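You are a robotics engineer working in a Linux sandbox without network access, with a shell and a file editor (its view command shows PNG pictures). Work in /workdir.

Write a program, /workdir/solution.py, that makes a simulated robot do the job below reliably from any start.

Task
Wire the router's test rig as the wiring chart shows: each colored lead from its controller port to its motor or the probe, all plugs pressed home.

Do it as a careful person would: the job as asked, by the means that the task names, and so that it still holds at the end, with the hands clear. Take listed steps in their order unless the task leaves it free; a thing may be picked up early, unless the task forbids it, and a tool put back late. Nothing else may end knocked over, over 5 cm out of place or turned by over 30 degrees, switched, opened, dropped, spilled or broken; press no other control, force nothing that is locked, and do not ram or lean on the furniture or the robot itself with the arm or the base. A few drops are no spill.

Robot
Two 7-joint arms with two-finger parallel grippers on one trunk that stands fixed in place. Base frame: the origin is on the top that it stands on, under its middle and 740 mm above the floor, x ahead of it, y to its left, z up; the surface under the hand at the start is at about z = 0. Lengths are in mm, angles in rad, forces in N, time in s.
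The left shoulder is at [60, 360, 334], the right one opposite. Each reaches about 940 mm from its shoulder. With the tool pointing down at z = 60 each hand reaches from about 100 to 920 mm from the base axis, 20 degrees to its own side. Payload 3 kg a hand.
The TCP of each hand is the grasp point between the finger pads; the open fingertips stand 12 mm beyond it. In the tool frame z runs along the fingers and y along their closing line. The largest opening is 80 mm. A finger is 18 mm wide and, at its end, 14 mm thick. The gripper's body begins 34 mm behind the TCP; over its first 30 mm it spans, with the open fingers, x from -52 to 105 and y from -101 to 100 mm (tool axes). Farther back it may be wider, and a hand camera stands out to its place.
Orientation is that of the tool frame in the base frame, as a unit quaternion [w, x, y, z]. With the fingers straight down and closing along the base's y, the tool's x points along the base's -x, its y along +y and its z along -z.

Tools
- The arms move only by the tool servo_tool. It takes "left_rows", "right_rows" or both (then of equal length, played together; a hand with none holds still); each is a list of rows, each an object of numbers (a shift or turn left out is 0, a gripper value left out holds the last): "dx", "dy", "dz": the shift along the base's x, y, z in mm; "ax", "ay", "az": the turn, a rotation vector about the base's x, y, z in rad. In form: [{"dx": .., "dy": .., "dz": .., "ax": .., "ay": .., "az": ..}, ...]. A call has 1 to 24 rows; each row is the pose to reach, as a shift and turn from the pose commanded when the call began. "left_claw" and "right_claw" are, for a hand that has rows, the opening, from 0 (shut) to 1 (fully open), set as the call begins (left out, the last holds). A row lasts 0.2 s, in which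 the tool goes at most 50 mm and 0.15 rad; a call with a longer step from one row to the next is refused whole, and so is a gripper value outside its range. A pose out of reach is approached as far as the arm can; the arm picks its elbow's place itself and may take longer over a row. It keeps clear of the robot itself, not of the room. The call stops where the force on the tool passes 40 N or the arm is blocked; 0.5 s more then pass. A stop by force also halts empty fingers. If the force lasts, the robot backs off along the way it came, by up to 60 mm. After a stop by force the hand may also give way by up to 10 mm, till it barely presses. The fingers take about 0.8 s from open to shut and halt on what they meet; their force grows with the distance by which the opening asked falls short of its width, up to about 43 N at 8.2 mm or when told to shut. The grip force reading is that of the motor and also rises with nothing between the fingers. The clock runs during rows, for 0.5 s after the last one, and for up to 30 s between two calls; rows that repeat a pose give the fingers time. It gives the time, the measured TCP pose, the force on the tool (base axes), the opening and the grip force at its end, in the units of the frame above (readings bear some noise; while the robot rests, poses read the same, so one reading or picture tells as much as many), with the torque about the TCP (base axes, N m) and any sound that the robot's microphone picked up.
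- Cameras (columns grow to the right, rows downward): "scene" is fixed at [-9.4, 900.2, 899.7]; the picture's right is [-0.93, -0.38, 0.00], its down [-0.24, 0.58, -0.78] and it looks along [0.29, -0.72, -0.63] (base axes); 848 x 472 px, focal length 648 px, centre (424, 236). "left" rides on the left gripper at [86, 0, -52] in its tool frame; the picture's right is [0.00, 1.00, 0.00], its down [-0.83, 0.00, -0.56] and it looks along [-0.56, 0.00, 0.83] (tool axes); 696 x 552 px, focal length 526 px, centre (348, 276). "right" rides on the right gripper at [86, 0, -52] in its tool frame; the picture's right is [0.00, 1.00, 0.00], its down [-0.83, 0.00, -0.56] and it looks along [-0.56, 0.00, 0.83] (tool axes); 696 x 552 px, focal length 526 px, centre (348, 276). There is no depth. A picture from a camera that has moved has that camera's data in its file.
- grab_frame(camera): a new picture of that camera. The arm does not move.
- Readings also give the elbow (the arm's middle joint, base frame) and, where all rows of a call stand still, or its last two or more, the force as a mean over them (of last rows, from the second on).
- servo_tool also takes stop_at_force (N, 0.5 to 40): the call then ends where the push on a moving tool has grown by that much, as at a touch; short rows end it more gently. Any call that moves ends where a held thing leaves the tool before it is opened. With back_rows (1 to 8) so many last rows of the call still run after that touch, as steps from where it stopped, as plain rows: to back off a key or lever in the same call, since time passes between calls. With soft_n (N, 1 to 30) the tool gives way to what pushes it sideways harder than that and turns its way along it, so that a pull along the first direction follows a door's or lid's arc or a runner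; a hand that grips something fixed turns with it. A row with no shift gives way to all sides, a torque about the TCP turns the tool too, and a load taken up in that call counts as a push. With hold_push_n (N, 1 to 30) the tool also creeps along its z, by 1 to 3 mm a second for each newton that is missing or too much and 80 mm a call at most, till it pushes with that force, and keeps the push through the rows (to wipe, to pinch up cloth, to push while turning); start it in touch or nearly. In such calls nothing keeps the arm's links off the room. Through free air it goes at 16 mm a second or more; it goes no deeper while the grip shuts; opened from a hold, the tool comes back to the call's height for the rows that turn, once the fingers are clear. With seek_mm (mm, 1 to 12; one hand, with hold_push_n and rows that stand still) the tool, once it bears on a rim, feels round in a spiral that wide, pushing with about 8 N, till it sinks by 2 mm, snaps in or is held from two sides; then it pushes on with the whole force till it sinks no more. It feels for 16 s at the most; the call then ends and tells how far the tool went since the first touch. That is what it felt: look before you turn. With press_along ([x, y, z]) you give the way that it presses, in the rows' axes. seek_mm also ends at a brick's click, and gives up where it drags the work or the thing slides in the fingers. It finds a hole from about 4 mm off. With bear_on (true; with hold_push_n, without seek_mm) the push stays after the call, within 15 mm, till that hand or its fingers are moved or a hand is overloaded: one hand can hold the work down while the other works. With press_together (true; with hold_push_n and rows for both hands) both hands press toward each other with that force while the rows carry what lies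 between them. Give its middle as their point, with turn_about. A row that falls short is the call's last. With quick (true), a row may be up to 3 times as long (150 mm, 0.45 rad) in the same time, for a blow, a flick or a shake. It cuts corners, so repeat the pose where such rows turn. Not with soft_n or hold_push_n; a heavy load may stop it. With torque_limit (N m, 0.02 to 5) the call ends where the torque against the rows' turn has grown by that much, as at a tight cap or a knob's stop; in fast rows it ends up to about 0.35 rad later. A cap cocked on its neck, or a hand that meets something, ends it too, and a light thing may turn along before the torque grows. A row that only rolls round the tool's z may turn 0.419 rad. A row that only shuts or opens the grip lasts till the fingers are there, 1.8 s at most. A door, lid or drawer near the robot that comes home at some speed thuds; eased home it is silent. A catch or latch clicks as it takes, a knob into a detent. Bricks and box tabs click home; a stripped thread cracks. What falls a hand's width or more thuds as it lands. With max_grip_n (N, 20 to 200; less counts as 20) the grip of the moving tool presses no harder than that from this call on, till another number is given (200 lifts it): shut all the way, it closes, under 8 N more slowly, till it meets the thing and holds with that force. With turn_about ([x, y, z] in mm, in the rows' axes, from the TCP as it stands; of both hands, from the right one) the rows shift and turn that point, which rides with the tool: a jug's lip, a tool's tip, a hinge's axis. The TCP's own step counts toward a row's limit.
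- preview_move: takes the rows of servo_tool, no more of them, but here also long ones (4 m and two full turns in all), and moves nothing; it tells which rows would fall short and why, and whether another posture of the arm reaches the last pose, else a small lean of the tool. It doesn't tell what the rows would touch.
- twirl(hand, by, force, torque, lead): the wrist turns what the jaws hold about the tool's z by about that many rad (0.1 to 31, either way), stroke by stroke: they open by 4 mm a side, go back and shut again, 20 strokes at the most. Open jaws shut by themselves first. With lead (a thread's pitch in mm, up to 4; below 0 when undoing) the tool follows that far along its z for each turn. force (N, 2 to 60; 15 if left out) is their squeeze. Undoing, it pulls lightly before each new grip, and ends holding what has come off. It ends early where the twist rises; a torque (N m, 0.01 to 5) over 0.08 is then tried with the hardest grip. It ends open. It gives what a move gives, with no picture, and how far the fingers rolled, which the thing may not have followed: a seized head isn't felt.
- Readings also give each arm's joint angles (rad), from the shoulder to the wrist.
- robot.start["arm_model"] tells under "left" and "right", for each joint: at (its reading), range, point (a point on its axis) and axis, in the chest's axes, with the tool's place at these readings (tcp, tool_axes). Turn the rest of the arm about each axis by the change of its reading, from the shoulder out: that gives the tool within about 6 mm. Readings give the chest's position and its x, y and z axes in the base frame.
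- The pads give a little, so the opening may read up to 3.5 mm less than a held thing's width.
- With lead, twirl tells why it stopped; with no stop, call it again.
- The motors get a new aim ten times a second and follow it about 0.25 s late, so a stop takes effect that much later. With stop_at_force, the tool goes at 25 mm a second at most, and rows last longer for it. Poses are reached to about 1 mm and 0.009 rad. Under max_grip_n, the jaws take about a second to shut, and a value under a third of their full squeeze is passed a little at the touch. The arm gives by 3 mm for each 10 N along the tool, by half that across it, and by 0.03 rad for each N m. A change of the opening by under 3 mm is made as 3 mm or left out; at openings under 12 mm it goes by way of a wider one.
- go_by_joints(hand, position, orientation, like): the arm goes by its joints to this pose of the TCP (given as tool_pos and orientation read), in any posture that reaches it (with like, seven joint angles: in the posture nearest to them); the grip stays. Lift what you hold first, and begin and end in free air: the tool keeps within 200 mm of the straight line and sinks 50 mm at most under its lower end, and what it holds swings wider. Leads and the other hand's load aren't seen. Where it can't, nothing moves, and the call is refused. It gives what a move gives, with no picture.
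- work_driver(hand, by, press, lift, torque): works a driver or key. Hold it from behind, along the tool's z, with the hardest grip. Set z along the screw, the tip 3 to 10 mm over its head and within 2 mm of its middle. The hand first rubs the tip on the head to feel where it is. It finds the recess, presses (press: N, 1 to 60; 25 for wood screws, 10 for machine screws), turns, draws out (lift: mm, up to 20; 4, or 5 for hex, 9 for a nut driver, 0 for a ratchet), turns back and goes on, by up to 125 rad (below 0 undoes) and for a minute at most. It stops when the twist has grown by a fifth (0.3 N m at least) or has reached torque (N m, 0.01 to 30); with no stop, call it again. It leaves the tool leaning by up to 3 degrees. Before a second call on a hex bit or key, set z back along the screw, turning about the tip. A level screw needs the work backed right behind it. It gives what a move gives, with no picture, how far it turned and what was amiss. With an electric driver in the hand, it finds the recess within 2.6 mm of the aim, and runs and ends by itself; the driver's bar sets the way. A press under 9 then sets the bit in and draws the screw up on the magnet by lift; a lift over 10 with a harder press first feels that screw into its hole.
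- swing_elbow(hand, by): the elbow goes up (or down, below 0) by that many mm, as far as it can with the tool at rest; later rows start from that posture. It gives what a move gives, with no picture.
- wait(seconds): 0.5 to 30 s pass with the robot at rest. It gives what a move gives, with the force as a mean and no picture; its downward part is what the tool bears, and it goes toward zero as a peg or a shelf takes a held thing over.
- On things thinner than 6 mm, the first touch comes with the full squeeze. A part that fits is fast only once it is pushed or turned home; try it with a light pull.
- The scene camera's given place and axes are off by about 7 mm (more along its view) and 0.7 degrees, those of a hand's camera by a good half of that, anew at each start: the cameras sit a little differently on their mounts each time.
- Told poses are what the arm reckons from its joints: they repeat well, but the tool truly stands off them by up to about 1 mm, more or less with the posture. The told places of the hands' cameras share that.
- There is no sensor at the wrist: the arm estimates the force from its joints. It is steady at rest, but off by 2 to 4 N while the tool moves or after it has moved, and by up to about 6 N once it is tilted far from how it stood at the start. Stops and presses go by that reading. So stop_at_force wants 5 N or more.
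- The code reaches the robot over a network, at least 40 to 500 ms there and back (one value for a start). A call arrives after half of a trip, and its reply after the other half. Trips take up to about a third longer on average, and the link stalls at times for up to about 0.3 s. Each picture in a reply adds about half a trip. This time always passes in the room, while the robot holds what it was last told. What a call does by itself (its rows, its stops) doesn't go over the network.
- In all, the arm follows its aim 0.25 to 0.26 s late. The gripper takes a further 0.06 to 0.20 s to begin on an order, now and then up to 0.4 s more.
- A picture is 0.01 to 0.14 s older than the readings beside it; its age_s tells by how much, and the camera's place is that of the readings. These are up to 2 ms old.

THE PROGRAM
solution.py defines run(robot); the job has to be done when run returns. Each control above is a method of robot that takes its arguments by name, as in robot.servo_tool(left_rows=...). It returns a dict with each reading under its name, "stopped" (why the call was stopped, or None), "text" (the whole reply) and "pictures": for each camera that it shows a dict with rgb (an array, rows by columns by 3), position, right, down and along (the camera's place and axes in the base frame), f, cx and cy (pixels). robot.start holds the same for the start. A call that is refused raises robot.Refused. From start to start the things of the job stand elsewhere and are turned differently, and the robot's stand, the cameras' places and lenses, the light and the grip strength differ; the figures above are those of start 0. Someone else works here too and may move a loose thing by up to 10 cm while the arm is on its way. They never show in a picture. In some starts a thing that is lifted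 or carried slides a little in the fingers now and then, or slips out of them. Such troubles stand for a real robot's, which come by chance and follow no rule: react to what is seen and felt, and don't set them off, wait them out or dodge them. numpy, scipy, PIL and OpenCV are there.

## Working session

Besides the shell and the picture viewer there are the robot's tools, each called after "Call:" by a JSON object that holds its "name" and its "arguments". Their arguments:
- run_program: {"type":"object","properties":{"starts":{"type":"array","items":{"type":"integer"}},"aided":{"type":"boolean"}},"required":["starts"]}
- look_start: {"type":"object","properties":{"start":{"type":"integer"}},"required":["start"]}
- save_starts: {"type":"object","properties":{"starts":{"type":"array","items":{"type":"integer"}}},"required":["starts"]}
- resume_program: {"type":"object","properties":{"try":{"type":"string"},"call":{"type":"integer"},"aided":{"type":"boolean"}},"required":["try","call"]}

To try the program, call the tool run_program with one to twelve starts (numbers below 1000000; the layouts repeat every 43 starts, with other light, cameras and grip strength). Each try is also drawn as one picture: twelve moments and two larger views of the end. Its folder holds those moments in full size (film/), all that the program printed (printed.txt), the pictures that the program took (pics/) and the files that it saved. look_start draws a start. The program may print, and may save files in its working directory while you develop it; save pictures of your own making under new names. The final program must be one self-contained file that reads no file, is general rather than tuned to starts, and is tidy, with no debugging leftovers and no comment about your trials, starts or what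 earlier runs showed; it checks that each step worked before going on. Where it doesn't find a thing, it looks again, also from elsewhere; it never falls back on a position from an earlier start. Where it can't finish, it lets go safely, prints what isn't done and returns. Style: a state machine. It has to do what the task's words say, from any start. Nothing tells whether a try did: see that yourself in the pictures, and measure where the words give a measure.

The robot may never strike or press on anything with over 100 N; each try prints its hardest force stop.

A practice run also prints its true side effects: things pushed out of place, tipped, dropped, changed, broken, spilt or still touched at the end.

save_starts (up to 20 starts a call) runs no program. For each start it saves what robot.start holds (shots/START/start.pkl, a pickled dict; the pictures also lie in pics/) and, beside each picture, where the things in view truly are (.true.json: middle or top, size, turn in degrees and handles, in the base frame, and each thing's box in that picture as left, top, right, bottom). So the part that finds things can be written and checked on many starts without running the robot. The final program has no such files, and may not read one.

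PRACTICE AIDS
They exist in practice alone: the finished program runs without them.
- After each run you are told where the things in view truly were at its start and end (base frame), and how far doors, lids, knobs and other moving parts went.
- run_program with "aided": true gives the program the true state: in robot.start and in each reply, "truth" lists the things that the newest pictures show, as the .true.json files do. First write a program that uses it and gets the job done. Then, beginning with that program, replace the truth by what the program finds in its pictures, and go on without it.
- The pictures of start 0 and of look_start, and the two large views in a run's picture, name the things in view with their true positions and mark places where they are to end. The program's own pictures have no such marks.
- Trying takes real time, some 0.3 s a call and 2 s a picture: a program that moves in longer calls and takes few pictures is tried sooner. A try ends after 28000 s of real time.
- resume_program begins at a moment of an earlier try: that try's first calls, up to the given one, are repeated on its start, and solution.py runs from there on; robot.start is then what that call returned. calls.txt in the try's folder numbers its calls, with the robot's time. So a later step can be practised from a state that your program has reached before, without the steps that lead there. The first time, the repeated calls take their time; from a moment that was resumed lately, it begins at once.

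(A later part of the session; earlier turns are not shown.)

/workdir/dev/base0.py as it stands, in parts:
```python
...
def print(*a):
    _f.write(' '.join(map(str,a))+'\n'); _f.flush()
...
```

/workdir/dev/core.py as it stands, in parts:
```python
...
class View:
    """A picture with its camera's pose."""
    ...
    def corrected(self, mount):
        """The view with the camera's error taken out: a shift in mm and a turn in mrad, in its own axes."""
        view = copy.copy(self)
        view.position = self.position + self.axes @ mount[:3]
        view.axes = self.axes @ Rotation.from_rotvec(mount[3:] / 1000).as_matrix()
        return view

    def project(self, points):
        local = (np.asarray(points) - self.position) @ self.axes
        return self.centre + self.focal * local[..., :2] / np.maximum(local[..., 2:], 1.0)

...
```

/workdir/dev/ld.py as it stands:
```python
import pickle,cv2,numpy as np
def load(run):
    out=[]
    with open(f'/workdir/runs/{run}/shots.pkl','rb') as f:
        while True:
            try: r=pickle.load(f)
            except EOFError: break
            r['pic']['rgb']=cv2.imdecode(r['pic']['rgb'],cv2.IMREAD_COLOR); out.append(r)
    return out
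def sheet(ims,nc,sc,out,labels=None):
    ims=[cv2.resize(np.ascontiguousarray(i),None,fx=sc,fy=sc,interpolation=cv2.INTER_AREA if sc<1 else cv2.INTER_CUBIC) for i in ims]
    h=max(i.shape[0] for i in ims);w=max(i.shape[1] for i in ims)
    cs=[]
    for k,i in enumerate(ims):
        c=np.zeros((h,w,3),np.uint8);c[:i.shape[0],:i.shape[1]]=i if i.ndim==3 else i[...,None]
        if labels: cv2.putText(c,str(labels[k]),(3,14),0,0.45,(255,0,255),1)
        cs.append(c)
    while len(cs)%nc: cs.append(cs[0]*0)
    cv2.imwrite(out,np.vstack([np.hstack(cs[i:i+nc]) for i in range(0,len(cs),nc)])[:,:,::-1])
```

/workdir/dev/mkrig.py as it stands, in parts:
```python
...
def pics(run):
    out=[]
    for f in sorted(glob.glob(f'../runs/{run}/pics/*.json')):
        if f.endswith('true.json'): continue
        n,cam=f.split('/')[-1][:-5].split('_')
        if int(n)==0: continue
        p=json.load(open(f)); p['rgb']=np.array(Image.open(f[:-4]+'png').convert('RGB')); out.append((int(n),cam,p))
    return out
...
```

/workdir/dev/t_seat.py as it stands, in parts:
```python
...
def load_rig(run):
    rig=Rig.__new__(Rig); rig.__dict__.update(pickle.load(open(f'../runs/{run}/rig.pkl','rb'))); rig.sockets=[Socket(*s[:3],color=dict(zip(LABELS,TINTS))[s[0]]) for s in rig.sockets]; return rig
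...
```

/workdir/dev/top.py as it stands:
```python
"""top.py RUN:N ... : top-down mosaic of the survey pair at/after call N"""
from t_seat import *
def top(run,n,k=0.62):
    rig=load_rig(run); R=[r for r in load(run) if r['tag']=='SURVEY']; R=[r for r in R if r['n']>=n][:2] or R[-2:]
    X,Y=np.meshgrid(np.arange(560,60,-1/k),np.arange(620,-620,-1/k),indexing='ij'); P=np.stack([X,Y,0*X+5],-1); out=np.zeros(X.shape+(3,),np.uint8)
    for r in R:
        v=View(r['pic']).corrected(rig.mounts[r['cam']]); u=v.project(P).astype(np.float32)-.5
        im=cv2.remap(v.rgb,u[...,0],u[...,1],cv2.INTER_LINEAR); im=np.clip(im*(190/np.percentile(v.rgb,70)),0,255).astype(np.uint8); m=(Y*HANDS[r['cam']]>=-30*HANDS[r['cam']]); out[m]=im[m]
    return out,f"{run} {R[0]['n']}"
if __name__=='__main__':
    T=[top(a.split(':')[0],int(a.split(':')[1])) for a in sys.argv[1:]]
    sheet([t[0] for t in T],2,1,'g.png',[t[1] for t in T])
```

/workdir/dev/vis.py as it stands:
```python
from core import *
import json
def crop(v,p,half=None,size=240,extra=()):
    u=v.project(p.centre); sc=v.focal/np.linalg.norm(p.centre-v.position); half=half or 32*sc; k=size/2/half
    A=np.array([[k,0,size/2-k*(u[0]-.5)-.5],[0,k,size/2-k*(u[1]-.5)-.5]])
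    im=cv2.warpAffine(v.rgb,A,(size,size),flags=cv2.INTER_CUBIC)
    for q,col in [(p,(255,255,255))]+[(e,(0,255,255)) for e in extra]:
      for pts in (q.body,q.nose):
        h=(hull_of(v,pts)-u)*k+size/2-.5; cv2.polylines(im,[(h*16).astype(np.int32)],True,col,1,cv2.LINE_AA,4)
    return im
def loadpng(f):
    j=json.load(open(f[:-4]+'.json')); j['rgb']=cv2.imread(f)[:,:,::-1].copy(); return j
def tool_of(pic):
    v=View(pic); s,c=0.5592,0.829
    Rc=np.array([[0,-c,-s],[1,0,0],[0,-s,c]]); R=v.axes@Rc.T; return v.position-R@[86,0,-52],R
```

Call:
{"name": "run_program", "arguments": {"starts": [149,150,151,152,153,154,155,156,157,158,159,160]}}

```text
start 149: the program ran to its end; ended at 765 s after 450 calls; force stops 0; side effects: none; picture: runs/052_start149/film.png
truly, at the start (base frame, mm): green lead middle [279.0, -163.0, 3.0]; green plug middle [264.0, 145.0, 8.0], turned 3.0 degrees; green plug middle [294.0, -471.0, 8.0], turned -177.0 degrees; yellow lead middle [342.0, 3.0, 3.0]; yellow plug middle [377.0, 309.0, 7.0], turned -3.0 degrees; yellow plug middle [306.0, -303.0, 7.0], turned 175.0 degrees; red lead middle [360.0, -102.0, 4.0]; red plug middle [317.0, 199.0, 8.0], turned 1.0 degrees; red plug middle [401.0, -403.0, 8.0], turned -172.0 degrees; blue lead middle [450.0, 105.0, 3.0]; blue plug middle [456.0, 412.0, 8.0], turned -1.0 degrees; blue plug middle [446.0, -203.0, 8.0], turned 179.0 degrees; wiring chart middle [722.0, -95.0, 133.0], turned -89.0 degrees; calculator middle [680.0, 530.0, 10.0], turned -102.0 degrees
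truly, at the end (base frame, mm): green lead middle [313.0, 142.0, 22.0]; green plug middle [458.0, 305.0, 46.0], turned -90.0 degrees; green plug middle [458.0, -4.0, 46.0], turned -91.0 degrees; yellow lead middle [328.0, -152.0, 21.0]; yellow plug middle [458.0, -108.0, 46.0], turned -90.0 degrees; yellow plug middle [458.0, -240.0, 46.0], turned -90.0 degrees; red lead middle [335.0, -145.0, 24.0]; red plug middle [458.0, 48.0, 46.0], turned -89.0 degrees; red plug middle [458.0, -365.0, 46.0], turned -90.0 degrees; blue lead middle [306.0, 65.0, 17.0]; blue plug middle [458.0, 180.0, 46.0], turned -90.0 degrees; blue plug middle [458.0, -56.0, 46.0], turned -90.0 degrees

start 150: the program ran to its end; ended at 2304 s after 1288 calls; force stops 1, the hardest at 40 N; side effects: none; picture: runs/052_start150/film.png
truly, at the start (base frame, mm): green lead middle [210.0, -90.0, 3.0]; green plug middle [211.0, 218.0, 8.0], turned 0.0 degrees; green plug middle [208.0, -398.0, 8.0], turned 180.0 degrees; yellow lead middle [422.0, 77.0, 4.0]; yellow plug middle [391.0, 381.0, 7.0], turned 4.0 degrees; yellow plug middle [435.0, -227.0, 7.0], turned 175.0 degrees; red lead middle [317.0, -93.0, 3.0]; red plug middle [347.0, 214.0, 8.0], turned -5.0 degrees; red plug middle [288.0, -399.0, 8.0], turned 175.0 degrees; blue lead middle [419.0, 61.0, 3.0]; blue plug middle [436.0, 360.0, 8.0], turned 14.0 degrees; blue plug middle [384.0, -236.0, 8.0], turned -172.0 degrees; wiring chart middle [715.0, 16.0, 133.0], turned -91.0 degrees
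truly, at the end (base frame, mm): green lead middle [314.0, 157.0, 20.0]; green plug middle [458.0, 305.0, 46.0], turned -90.0 degrees; green plug middle [458.0, -4.0, 46.0], turned -90.0 degrees; yellow lead middle [365.0, -135.0, 32.0]; yellow plug middle [372.0, -241.0, 11.0], turned 176.0 degrees; yellow plug middle [456.0, -109.0, 45.0], turned 93.0 degrees; red lead middle [335.0, -159.0, 24.0]; red plug middle [458.0, 47.0, 46.0], turned -88.0 degrees; red plug middle [458.0, -365.0, 46.0], turned -91.0 degrees; blue lead middle [329.0, 11.0, 18.0]; blue plug middle [457.0, 179.0, 46.0], turned -86.0 degrees; blue plug middle [458.0, -57.0, 46.0], turned -88.0 degrees
Not done: the yellow lead is not plugged into the probe.
Not done: the yellow lead is not plugged into the controller's PROBE port.

start 151: the program ran to its end; ended at 631 s after 384 calls; force stops 0; side effects: none; picture: runs/052_start151/film.png
truly, at the start (base frame, mm): green lead middle [281.0, -144.0, 3.0]; green plug middle [258.0, 163.0, 8.0], turned 4.0 degrees; green plug middle [304.0, -451.0, 8.0], turned -176.0 degrees; yellow lead middle [407.0, 13.0, 5.0]; yellow plug middle [346.0, 314.0, 7.0], turned 9.0 degrees; yellow plug middle [452.0, -290.0, 7.0], turned -178.0 degrees; red lead middle [414.0, -73.0, 5.0]; red plug middle [459.0, 230.0, 8.0], turned -6.0 degrees; red plug middle [364.0, -373.0, 8.0], turned 177.0 degrees; blue lead middle [420.0, -67.0, 3.0]; blue plug middle [400.0, 239.0, 8.0], turned 1.0 degrees; blue plug middle [424.0, -373.0, 8.0], turned 174.0 degrees; wiring chart middle [721.0, -68.0, 133.0], turned -93.0 degrees
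truly, at the end (base frame, mm): green lead middle [314.0, 156.0, 20.0]; green plug middle [458.0, 305.0, 46.0], turned -90.0 degrees; green plug middle [458.0, -4.0, 46.0], turned -90.0 degrees; yellow lead middle [367.0, -97.0, 26.0]; yellow plug middle [458.0, -108.0, 46.0], turned -90.0 degrees; yellow plug middle [458.0, -240.0, 46.0], turned 90.0 degrees; red lead middle [338.0, -157.0, 19.0]; red plug middle [458.0, 48.0, 46.0], turned -90.0 degrees; red plug middle [458.0, -365.0, 46.0], turned -90.0 degrees; blue lead middle [379.0, 33.0, 19.0]; blue plug middle [458.0, 180.0, 46.0], turned -90.0 degrees; blue plug middle [458.0, -56.0, 46.0], turned -89.0 degrees

start 152: the program ran to its end; ended at 718 s after 447 calls; force stops 0; side effects: none; picture: runs/052_start152/film.png
truly, at the start (base frame, mm): green lead middle [302.0, -94.0, 3.0]; green plug middle [258.0, 211.0, 8.0], turned 8.0 degrees; green plug middle [345.0, -399.0, 8.0], turned -172.0 degrees; yellow lead middle [347.0, 141.0, 3.0]; yellow plug middle [393.0, 445.0, 7.0], turned -8.0 degrees; yellow plug middle [302.0, -163.0, 8.0], turned 169.0 degrees; red lead middle [430.0, -48.0, 3.0]; red plug middle [426.0, 258.0, 8.0], turned 1.0 degrees; red plug middle [425.0, -352.0, 8.0], turned -174.0 degrees; blue lead middle [400.0, 47.0, 4.0]; blue plug middle [351.0, 350.0, 8.0], turned 21.0 degrees; blue plug middle [451.0, -255.0, 8.0], turned -166.0 degrees; wiring chart middle [727.0, 7.0, 133.0], turned -90.0 degrees
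truly, at the end (base frame, mm): green lead middle [327.0, 159.0, 22.0]; green plug middle [458.0, 354.0, 47.0], turned -89.0 degrees; green plug middle [458.0, 46.0, 46.0], turned -89.0 degrees; yellow lead middle [323.0, -60.0, 21.0]; yellow plug middle [458.0, -57.0, 46.0], turned -92.0 degrees; yellow plug middle [458.0, -190.0, 46.0], turned -91.0 degrees; red lead middle [339.0, -108.0, 18.0]; red plug middle [458.0, 98.0, 46.0], turned -89.0 degrees; red plug middle [458.0, -315.0, 47.0], turned -90.0 degrees; blue lead middle [323.0, 139.0, 20.0]; blue plug middle [458.0, 230.0, 46.0], turned -90.0 degrees; blue plug middle [458.0, -6.0, 46.0], turned -89.0 degrees

start 153: the program ran to its end; ended at 617 s after 352 calls; force stops 0; side effects: none; picture: runs/052_start153/film.png
truly, at the start (base frame, mm): green lead middle [376.0, 74.0, 3.0]; green plug middle [392.0, 381.0, 8.0], turned -3.0 degrees; green plug middle [360.0, -234.0, 8.0], turned 177.0 degrees; yellow lead middle [319.0, -90.0, 3.0]; yellow plug middle [274.0, 215.0, 7.0], turned 9.0 degrees; yellow plug middle [366.0, -394.0, 7.0], turned -171.0 degrees; red lead middle [421.0, -183.0, 4.0]; red plug middle [413.0, 121.0, 8.0], turned -6.0 degrees; red plug middle [431.0, -488.0, 8.0], turned -179.0 degrees; blue lead middle [429.0, 63.0, 3.0]; blue plug middle [457.0, 366.0, 8.0], turned -4.0 degrees; blue plug middle [406.0, -238.0, 8.0], turned -172.0 degrees; wiring chart middle [728.0, 22.0, 133.0], turned -88.0 degrees
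truly, at the end (base frame, mm): green lead middle [313.0, 152.0, 20.0]; green plug middle [458.0, 305.0, 46.0], turned -90.0 degrees; green plug middle [458.0, -4.0, 47.0], turned -90.0 degrees; yellow lead middle [301.0, -166.0, 20.0]; yellow plug middle [458.0, -108.0, 46.0], turned -90.0 degrees; yellow plug middle [458.0, -240.0, 46.0], turned -90.0 degrees; red lead middle [340.0, -161.0, 18.0]; red plug middle [458.0, 48.0, 47.0], turned -89.0 degrees; red plug middle [458.0, -365.0, 47.0], turned -90.0 degrees; blue lead middle [390.0, 111.0, 22.0]; blue plug middle [458.0, 180.0, 47.0], turned -90.0 degrees; blue plug middle [458.0, -56.0, 46.0], turned -90.0 degrees

start 154: the program ran to its end; ended at 1116 s after 710 calls; force stops 0; side effects: none; picture: runs/052_start154/film.png
truly, at the start (base frame, mm): green lead middle [264.0, -171.0, 3.0]; green plug middle [315.0, 128.0, 8.0], turned -8.0 degrees; yellow lead middle [276.0, -19.0, 4.0]; yellow plug middle [331.0, -317.0, 8.0], turned -179.0 degrees; red lead middle [370.0, -184.0, 3.0]; red plug middle [365.0, 125.0, 8.0], turned 1.0 degrees; red plug middle [377.0, -491.0, 8.0], turned -179.0 degrees; blue lead middle [398.0, -90.0, 3.0]; blue plug middle [392.0, 218.0, 8.0], turned 1.0 degrees; blue plug middle [404.0, -398.0, 8.0], turned -179.0 degrees; wiring chart middle [719.0, -44.0, 133.0], turned -87.0 degrees
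truly, at the end (base frame, mm): green lead middle [329.0, 52.0, 29.0]; green plug middle [457.0, 254.0, 46.0], turned -86.0 degrees; green plug middle [458.0, -54.0, 47.0], turned -90.0 degrees; yellow lead middle [316.0, -176.0, 22.0]; yellow plug middle [458.0, -158.0, 46.0], turned -90.0 degrees; yellow plug middle [458.0, -290.0, 46.0], turned -91.0 degrees; red lead middle [337.0, -200.0, 35.0]; red plug middle [458.0, -2.0, 47.0], turned 90.0 degrees; red plug middle [458.0, -415.0, 46.0], turned -90.0 degrees; blue lead middle [312.0, 29.0, 23.0]; blue plug middle [458.0, 130.0, 46.0], turned -90.0 degrees; blue plug middle [458.0, -105.0, 46.0], turned -91.0 degrees

start 155: the program ran to its end; ended at 755 s after 472 calls; force stops 1, the hardest at 40 N; side effects: none; picture: runs/052_start155/film.png
truly, at the start (base frame, mm): green lead middle [219.0, -175.0, 3.0]; green plug middle [251.0, 131.0, 8.0], turned -6.0 degrees; green plug middle [186.0, -482.0, 8.0], turned 174.0 degrees; yellow lead middle [299.0, -80.0, 3.0]; yellow plug middle [277.0, 227.0, 7.0], turned 4.0 degrees; yellow plug middle [321.0, -387.0, 7.0], turned -176.0 degrees; red lead middle [421.0, -125.0, 3.0]; red plug middle [435.0, 179.0, 8.0], turned 1.0 degrees; red plug middle [369.0, -423.0, 8.0], turned 174.0 degrees; blue lead middle [380.0, -60.0, 4.0]; blue plug middle [339.0, 246.0, 8.0], turned 8.0 degrees; blue plug middle [435.0, -363.0, 8.0], turned -168.0 degrees; wiring chart middle [721.0, -110.0, 133.0], turned -93.0 degrees; insulating tape middle [690.0, -660.0, 10.0], turned -90.0 degrees
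truly, at the end (base frame, mm): green lead middle [315.0, 90.0, 22.0]; green plug middle [458.0, 255.0, 46.0], turned -90.0 degrees; green plug middle [458.0, -54.0, 47.0], turned -89.0 degrees; yellow lead middle [305.0, -202.0, 20.0]; yellow plug middle [458.0, -158.0, 46.0], turned -90.0 degrees; yellow plug middle [458.0, -290.0, 46.0], turned -90.0 degrees; red lead middle [339.0, -207.0, 19.0]; red plug middle [458.0, -3.0, 46.0], turned -89.0 degrees; red plug middle [458.0, -415.0, 46.0], turned -90.0 degrees; blue lead middle [309.0, 17.0, 19.0]; blue plug middle [458.0, 130.0, 46.0], turned -90.0 degrees; blue plug middle [458.0, -107.0, 46.0], turned -88.0 degrees

start 156: the program ran to its end; ended at 599 s after 351 calls; force stops 0; side effects: none; picture: runs/052_start156/film.png
truly, at the start (base frame, mm): green lead middle [358.0, -138.0, 4.0]; green plug middle [316.0, 166.0, 8.0], turned 7.0 degrees; green plug middle [401.0, -441.0, 8.0], turned -172.0 degrees; yellow lead middle [262.0, 57.0, 3.0]; yellow plug middle [280.0, -251.0, 7.0], turned -177.0 degrees; red lead middle [353.0, -44.0, 3.0]; red plug middle [353.0, 264.0, 8.0], turned 0.0 degrees; red plug middle [352.0, -350.0, 8.0], turned -179.0 degrees; blue lead middle [398.0, 31.0, 3.0]; blue plug middle [395.0, 339.0, 8.0], turned 1.0 degrees; blue plug middle [403.0, -277.0, 8.0], turned -179.0 degrees; wiring chart middle [716.0, -1.0, 133.0], turned -90.0 degrees
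truly, at the end (base frame, mm): green lead middle [316.0, 136.0, 22.0]; green plug middle [458.0, 305.0, 47.0], turned -90.0 degrees; green plug middle [458.0, -4.0, 46.0], turned -89.0 degrees; yellow lead middle [301.0, -168.0, 20.0]; yellow plug middle [458.0, -108.0, 46.0], turned -90.0 degrees; yellow plug middle [458.0, -240.0, 46.0], turned -90.0 degrees; red lead middle [339.0, -155.0, 20.0]; red plug middle [458.0, 48.0, 46.0], turned -89.0 degrees; red plug middle [458.0, -365.0, 46.0], turned -90.0 degrees; blue lead middle [316.0, 78.0, 17.0]; blue plug middle [458.0, 180.0, 46.0], turned -91.0 degrees; blue plug middle [458.0, -57.0, 46.0], turned -89.0 degrees

start 157: the program ran to its end; ended at 622 s after 406 calls; force stops 0; side effects: none; picture: runs/052_start157/film.png
truly, at the start (base frame, mm): green lead middle [201.0, -30.0, 3.0]; green plug middle [222.0, -338.0, 8.0], turned -176.0 degrees; yellow lead middle [270.0, 83.0, 3.0]; yellow plug middle [287.0, -224.0, 7.0], turned -177.0 degrees; red lead middle [414.0, -113.0, 3.0]; red plug middle [422.0, 195.0, 8.0], turned -1.0 degrees; red plug middle [407.0, -421.0, 8.0], turned 179.0 degrees; blue lead middle [387.0, -20.0, 3.0]; blue plug middle [406.0, 288.0, 8.0], turned -3.0 degrees; blue plug middle [369.0, -327.0, 8.0], turned 177.0 degrees; wiring chart middle [723.0, -3.0, 133.0], turned -87.0 degrees; insulating tape middle [690.0, -610.0, 10.0], turned -90.0 degrees; calculator middle [680.0, 530.0, 10.0], turned -102.0 degrees
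truly, at the end (base frame, mm): green lead middle [313.0, 147.0, 22.0]; green plug middle [458.0, 305.0, 47.0], turned -90.0 degrees; green plug middle [458.0, -4.0, 47.0], turned -89.0 degrees; yellow lead middle [302.0, -154.0, 19.0]; yellow plug middle [458.0, -108.0, 46.0], turned -90.0 degrees; yellow plug middle [458.0, -240.0, 46.0], turned -91.0 degrees; red lead middle [340.0, -156.0, 19.0]; red plug middle [458.0, 48.0, 47.0], turned -89.0 degrees; red plug middle [458.0, -365.0, 47.0], turned -90.0 degrees; blue lead middle [309.0, 71.0, 19.0]; blue plug middle [458.0, 180.0, 46.0], turned -90.0 degrees; blue plug middle [458.0, -56.0, 46.0], turned -90.0 degrees

start 158: the program ran to its end; ended at 786 s after 467 calls; force stops 0; side effects: none; picture: runs/052_start158/film.png
truly, at the start (base frame, mm): green lead middle [229.0, -79.0, 3.0]; green plug middle [209.0, 228.0, 8.0], turned 4.0 degrees; green plug middle [250.0, -386.0, 8.0], turned -176.0 degrees; yellow lead middle [380.0, -69.0, 4.0]; yellow plug middle [374.0, 239.0, 8.0], turned 1.0 degrees; yellow plug middle [388.0, -376.0, 7.0], turned -179.0 degrees; red lead middle [445.0, -14.0, 3.0]; red plug middle [443.0, 292.0, 8.0], turned -1.0 degrees; red plug middle [435.0, -319.0, 8.0], turned 179.0 degrees; blue lead middle [400.0, 57.0, 4.0]; blue plug middle [341.0, 359.0, 8.0], turned 10.0 degrees; blue plug middle [456.0, -246.0, 8.0], turned -173.0 degrees; wiring chart middle [721.0, -54.0, 133.0], turned -90.0 degrees
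truly, at the end (base frame, mm): green lead middle [313.0, 146.0, 21.0]; green plug middle [458.0, 305.0, 46.0], turned -90.0 degrees; green plug middle [458.0, -4.0, 46.0], turned -90.0 degrees; yellow lead middle [304.0, -157.0, 19.0]; yellow plug middle [458.0, -108.0, 46.0], turned -90.0 degrees; yellow plug middle [458.0, -240.0, 46.0], turned -90.0 degrees; red lead middle [338.0, -157.0, 18.0]; red plug middle [458.0, 48.0, 46.0], turned -90.0 degrees; red plug middle [458.0, -365.0, 46.0], turned -90.0 degrees; blue lead middle [310.0, 67.0, 19.0]; blue plug middle [458.0, 180.0, 46.0], turned -90.0 degrees; blue plug middle [458.0, -56.0, 46.0], turned -90.0 degrees

start 159: the program ran to its end; ended at 698 s after 449 calls; force stops 0; side effects: none; picture: runs/052_start159/film.png
truly, at the start (base frame, mm): green lead middle [234.0, -51.0, 4.0]; green plug middle [254.0, 255.0, 8.0], turned -2.0 degrees; green plug middle [213.0, -358.0, 8.0], turned 176.0 degrees; yellow lead middle [246.0, 62.0, 3.0]; yellow plug middle [200.0, 360.0, 7.0], turned -2.0 degrees; yellow plug middle [296.0, -236.0, 7.0], turned -172.0 degrees; red lead middle [357.0, -81.0, 3.0]; red plug middle [323.0, 225.0, 8.0], turned 6.0 degrees; red plug middle [389.0, -386.0, 8.0], turned -174.0 degrees; blue lead middle [371.0, -20.0, 4.0]; blue plug middle [419.0, 281.0, 8.0], turned -9.0 degrees; blue plug middle [325.0, -320.0, 8.0], turned -179.0 degrees; wiring chart middle [714.0, 43.0, 133.0], turned -89.0 degrees
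truly, at the end (base frame, mm): green lead middle [313.0, 254.0, 21.0]; green plug middle [458.0, 405.0, 46.0], turned -90.0 degrees; green plug middle [458.0, 96.0, 46.0], turned -90.0 degrees; yellow lead middle [301.0, -82.0, 20.0]; yellow plug middle [458.0, -8.0, 46.0], turned -90.0 degrees; yellow plug middle [458.0, -140.0, 46.0], turned -90.0 degrees; red lead middle [338.0, -57.0, 20.0]; red plug middle [458.0, 147.0, 46.0], turned -89.0 degrees; red plug middle [458.0, -265.0, 46.0], turned -91.0 degrees; blue lead middle [312.0, 141.0, 17.0]; blue plug middle [458.0, 280.0, 46.0], turned -90.0 degrees; blue plug middle [458.0, 44.0, 46.0], turned -89.0 degrees

start 160: the program ran to its end; ended at 696 s after 417 calls; force stops 0; side effects: none; picture: runs/052_start160/film.png
truly, at the start (base frame, mm): green lead middle [213.0, 0.0, 3.0]; green plug middle [242.0, -306.0, 8.0], turned -175.0 degrees; yellow lead middle [328.0, -16.0, 3.0]; yellow plug middle [310.0, 290.0, 7.0], turned -4.0 degrees; yellow plug middle [373.0, -320.0, 7.0], turned -171.0 degrees; red lead middle [303.0, -128.0, 4.0]; red plug middle [359.0, 142.0, 8.0], turned -43.0 degrees; red plug middle [371.0, -422.0, 8.0], turned -169.0 degrees; blue lead middle [445.0, 108.0, 3.0]; blue plug middle [462.0, 415.0, 8.0], turned -3.0 degrees; blue plug middle [428.0, -200.0, 8.0], turned 177.0 degrees; wiring chart middle [718.0, -37.0, 133.0], turned -90.0 degrees
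truly, at the end (base frame, mm): green lead middle [313.0, 148.0, 22.0]; green plug middle [458.0, 305.0, 46.0], turned -90.0 degrees; green plug middle [458.0, -4.0, 46.0], turned -90.0 degrees; yellow lead middle [304.0, -168.0, 18.0]; yellow plug middle [457.0, -108.0, 46.0], turned -91.0 degrees; yellow plug middle [458.0, -240.0, 46.0], turned -90.0 degrees; red lead middle [337.0, -158.0, 23.0]; red plug middle [458.0, 47.0, 46.0], turned -88.0 degrees; red plug middle [458.0, -365.0, 46.0], turned -91.0 degrees; blue lead middle [310.0, 64.0, 18.0]; blue plug middle [458.0, 180.0, 46.0], turned -90.0 degrees; blue plug middle [458.0, -57.0, 46.0], turned -89.0 degrees
```

View /workdir/runs/052_start150/film.png

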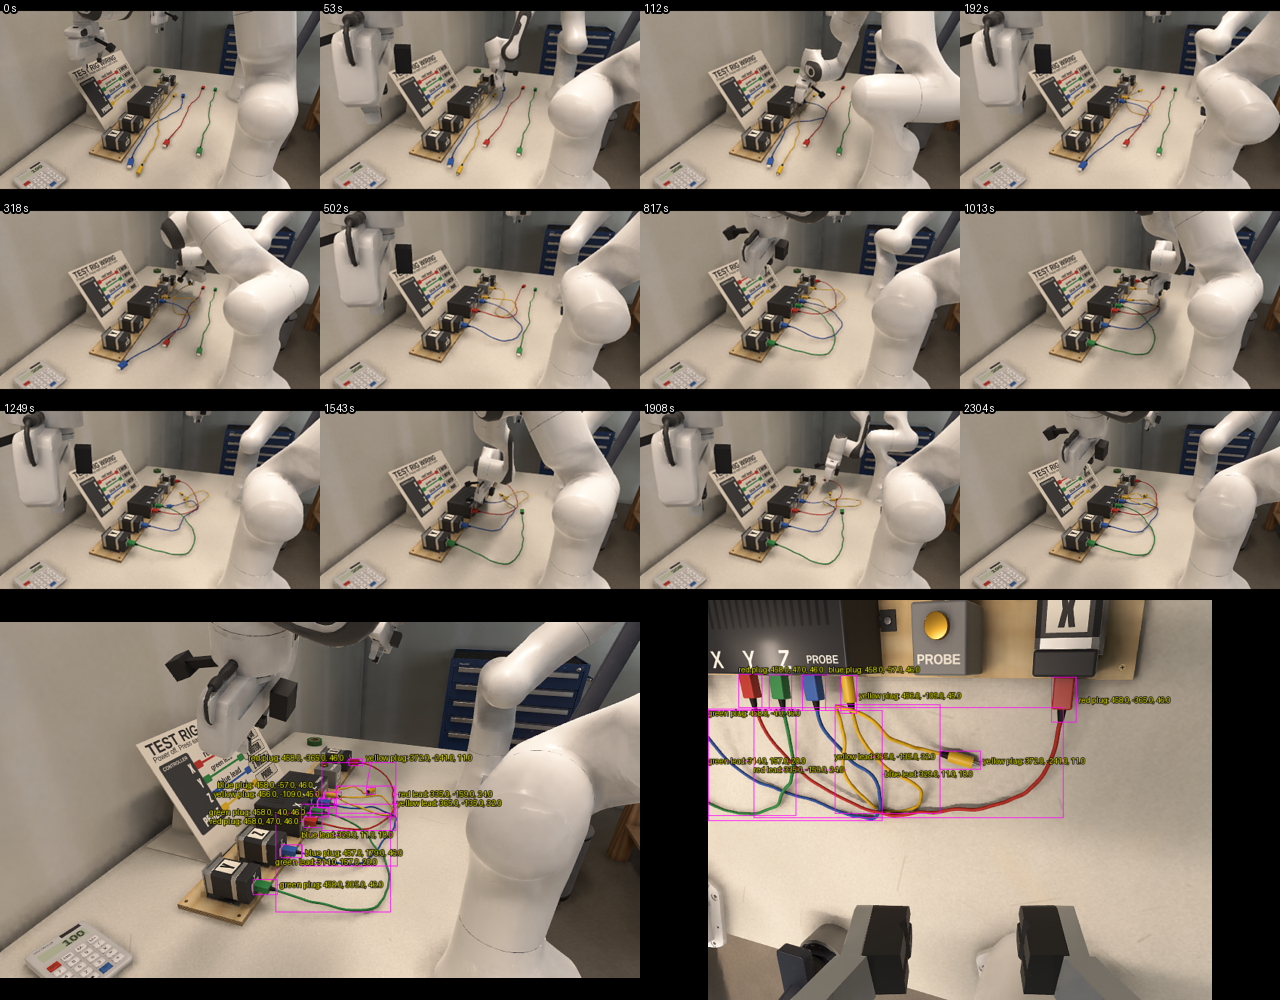

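```bash
cd /workdir; cat dev/seq.py; cat dev/mkrig.py; for r in 150 155; do python3 - <<E
p=0; out=[]
for l in open('runs/052_start$r/calls.txt'):
    n,t,_,k=l.split()[:4]; t=float(t)
    if k=='servo_tool' and t-p>6.2: out.append('%s:%.1f'%(n,t-p))
    p=t
print($r,' '.join(out))
E
done; ls runs/052_start150/pics | grep png | wc -l
```

```text
"""seq.py RUN [first] [count]: all survey mosaics of a run"""
from top import *
import re
run=sys.argv[1]; a=int(sys.argv[2]) if len(sys.argv)>2 else 0; c=int(sys.argv[3]) if len(sys.argv)>3 else 15
L=load(run); rig=load_rig(run); R=[r for r in L if r['tag']=='SURVEY']; k=0.42
txt=open(f'../runs/{run}/log.txt').read()
G=[(int(m.group(1)),m.group(4)[0]+m.group(2)[0]+m.group(3)[0]) for m in re.finditer(r'== PLAN call (\d+)\n(?:.*\n)*?  grasp (\w+) (\w+) (\w)',txt)]
ims=[];labs=[]
for i in range(2*a,min(len(R)-1,2*(a+c)),2):
    X,Y=np.meshgrid(np.arange(520,90,-1/k),np.arange(600,-600,-1/k),indexing='ij'); P=np.stack([X,Y,0*X+5],-1); out=np.zeros(X.shape+(3,),np.uint8)
    for r in R[i:i+2]:
        v=View(r['pic']).corrected(rig.mounts[r['cam']]); u=v.project(P).astype(np.float32)-.5
        im=cv2.remap(v.rgb,u[...,0],u[...,1],cv2.INTER_LINEAR); im=np.clip(im*(190/np.percentile(v.rgb,70)),0,255).astype(np.uint8); m=(Y*HANDS[r['cam']]>=-30*HANDS[r['cam']]); out[m]=im[m]
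    nxt=R[i+2]['n'] if i+2<len(R) else 9999
    ims.append(out); labs.append(f"{R[i]['n']} "+' '.join(g for n,g in G if R[i]['n']<n<nxt))
sheet(ims,3,1,'g.png',labs)
# mkrig.py RUN : rig.pkl from the pictures of a plain run
import sys,glob,json,pickle,numpy as np
from PIL import Image
from core import *
def pics(run):
    out=[]
    for f in sorted(glob.glob(f'../runs/{run}/pics/*.json')):
        if f.endswith('true.json'): continue
        n,cam=f.split('/')[-1][:-5].split('_')
        if int(n)==0: continue
        p=json.load(open(f)); p['rgb']=np.array(Image.open(f[:-4]+'png').convert('RGB')); out.append((int(n),cam,p))
    return out
if __name__=='__main__':
    run=sys.argv[1]; P=pics(run); rims=[]
    for k,(n,cam,p) in enumerate(P[:26]):
        rims+=find_rims(cam,View(p))
        if k+1 in (12,18,26) and len(rims)>12 and (rig:=Rig(rims)).complete: break
    print(k+1,rig.origin,[(s.label,s.point.round(1)) for s in rig.sockets])
    pickle.dump({k: v if k != 'sockets' else [(s.label, s.on_controller, s.point) for s in v] for k, v in rig.__dict__.items()}, open(f'../runs/{run}/rig.pkl','wb'))
150 101:10.6 103:7.2 1096:17.2 1098:14.6
155 40:6.3 43:6.3 139:6.6 199:9.3
180
```

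```bash
cd /workdir/dev; python3 mkrig.py 052_start150; cat > seq2.py <<'E'
from mkrig import *
from t_seat import load_rig
from ld import sheet
run=sys.argv[1]; a=int(sys.argv[2]); c=int(sys.argv[3]); rig=load_rig(run); P=pics(run); k=0.75
R=[(n,cam,p) for n,cam,p in P if cam=='right' and p['position'][2]>400 and abs(p['position'][1]+375)<60 and n>40]
print(len(R),[r[0] for r in R])
ims=[];labs=[]
for n,cam,p in R[a:a+c]:
    X,Y=np.meshgrid(np.arange(500,180,-1/k),np.arange(80,-440,-1/k),indexing='ij'); Q=np.stack([X,Y,0*X+5],-1)
    v=View(p).corrected(rig.mounts[cam]); u=v.project(Q).astype(np.float32)-.5
    im=cv2.remap(v.rgb,u[...,0],u[...,1],cv2.INTER_LINEAR); ims.append(im); labs.append(n)
sheet(ims,4,1,'g.png',labs)
E
python3 seq2.py 052_start150 0 24
```

```text
12 [474.88353812   0.           0.        ] [('X', array([ 475.7, -364.2,   45.8])), ('PROBE', array([ 475.4, -239.6,   45.8])), ('PROBE', array([ 475.1, -107.9,   45.8])), ('Z', array([475. , -55.9,  45.8])), ('Y', array([474.9,  -4.1,  45.8])), ('X', array([474.8,  48.2,  45.8])), ('Z', array([474.5, 180.1,  45.8])), ('Y', array([474.2, 305.2,  45.8]))]
45 [63, 100, 1025, 1046, 1065, 1092, 1117, 1142, 1179, 1208, 1235, 1258, 1279, 1300, 1322, 134, 1356, 161, 190, 222, 254, 286, 323, 351, 379, 406, 430, 484, 516, 548, 580, 606, 637, 658, 683, 716, 739, 778, 822, 872, 897, 926, 952, 971, 991]
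```

View /workdir/dev/g.png

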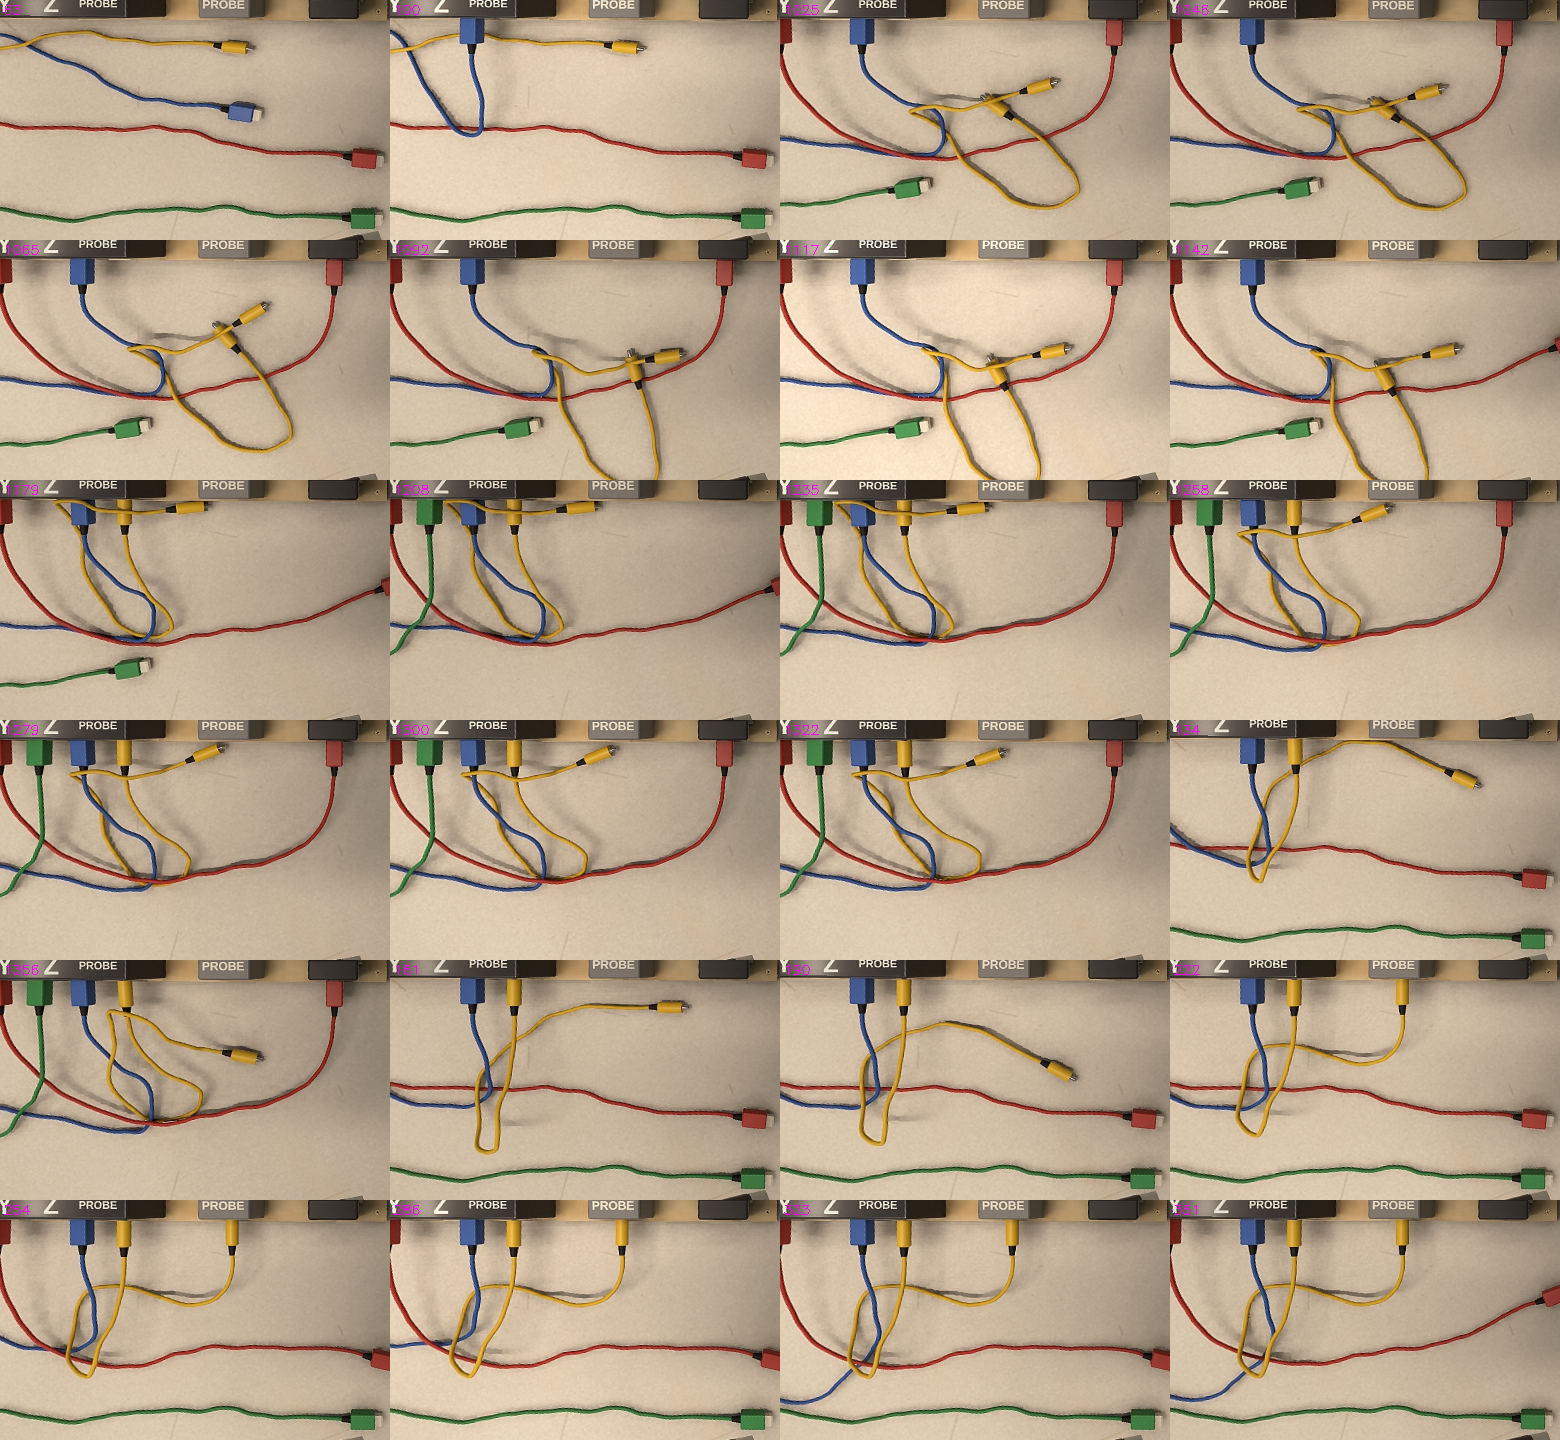

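```bash
cd /workdir/dev; sed -i 's/P=pics(run); k=0.75/P=sorted(pics(run),key=lambda r:r[0]); k=0.75/' seq2.py; python3 seq2.py 052_start150 10 20
```

```text
45 [63, 100, 134, 161, 190, 222, 254, 286, 323, 351, 379, 406, 430, 484, 516, 548, 580, 606, 637, 658, 683, 716, 739, 778, 822, 872, 897, 926, 952, 971, 991, 1025, 1046, 1065, 1092, 1117, 1142, 1179, 1208, 1235, 1258, 1279, 1300, 1322, 1356]
```

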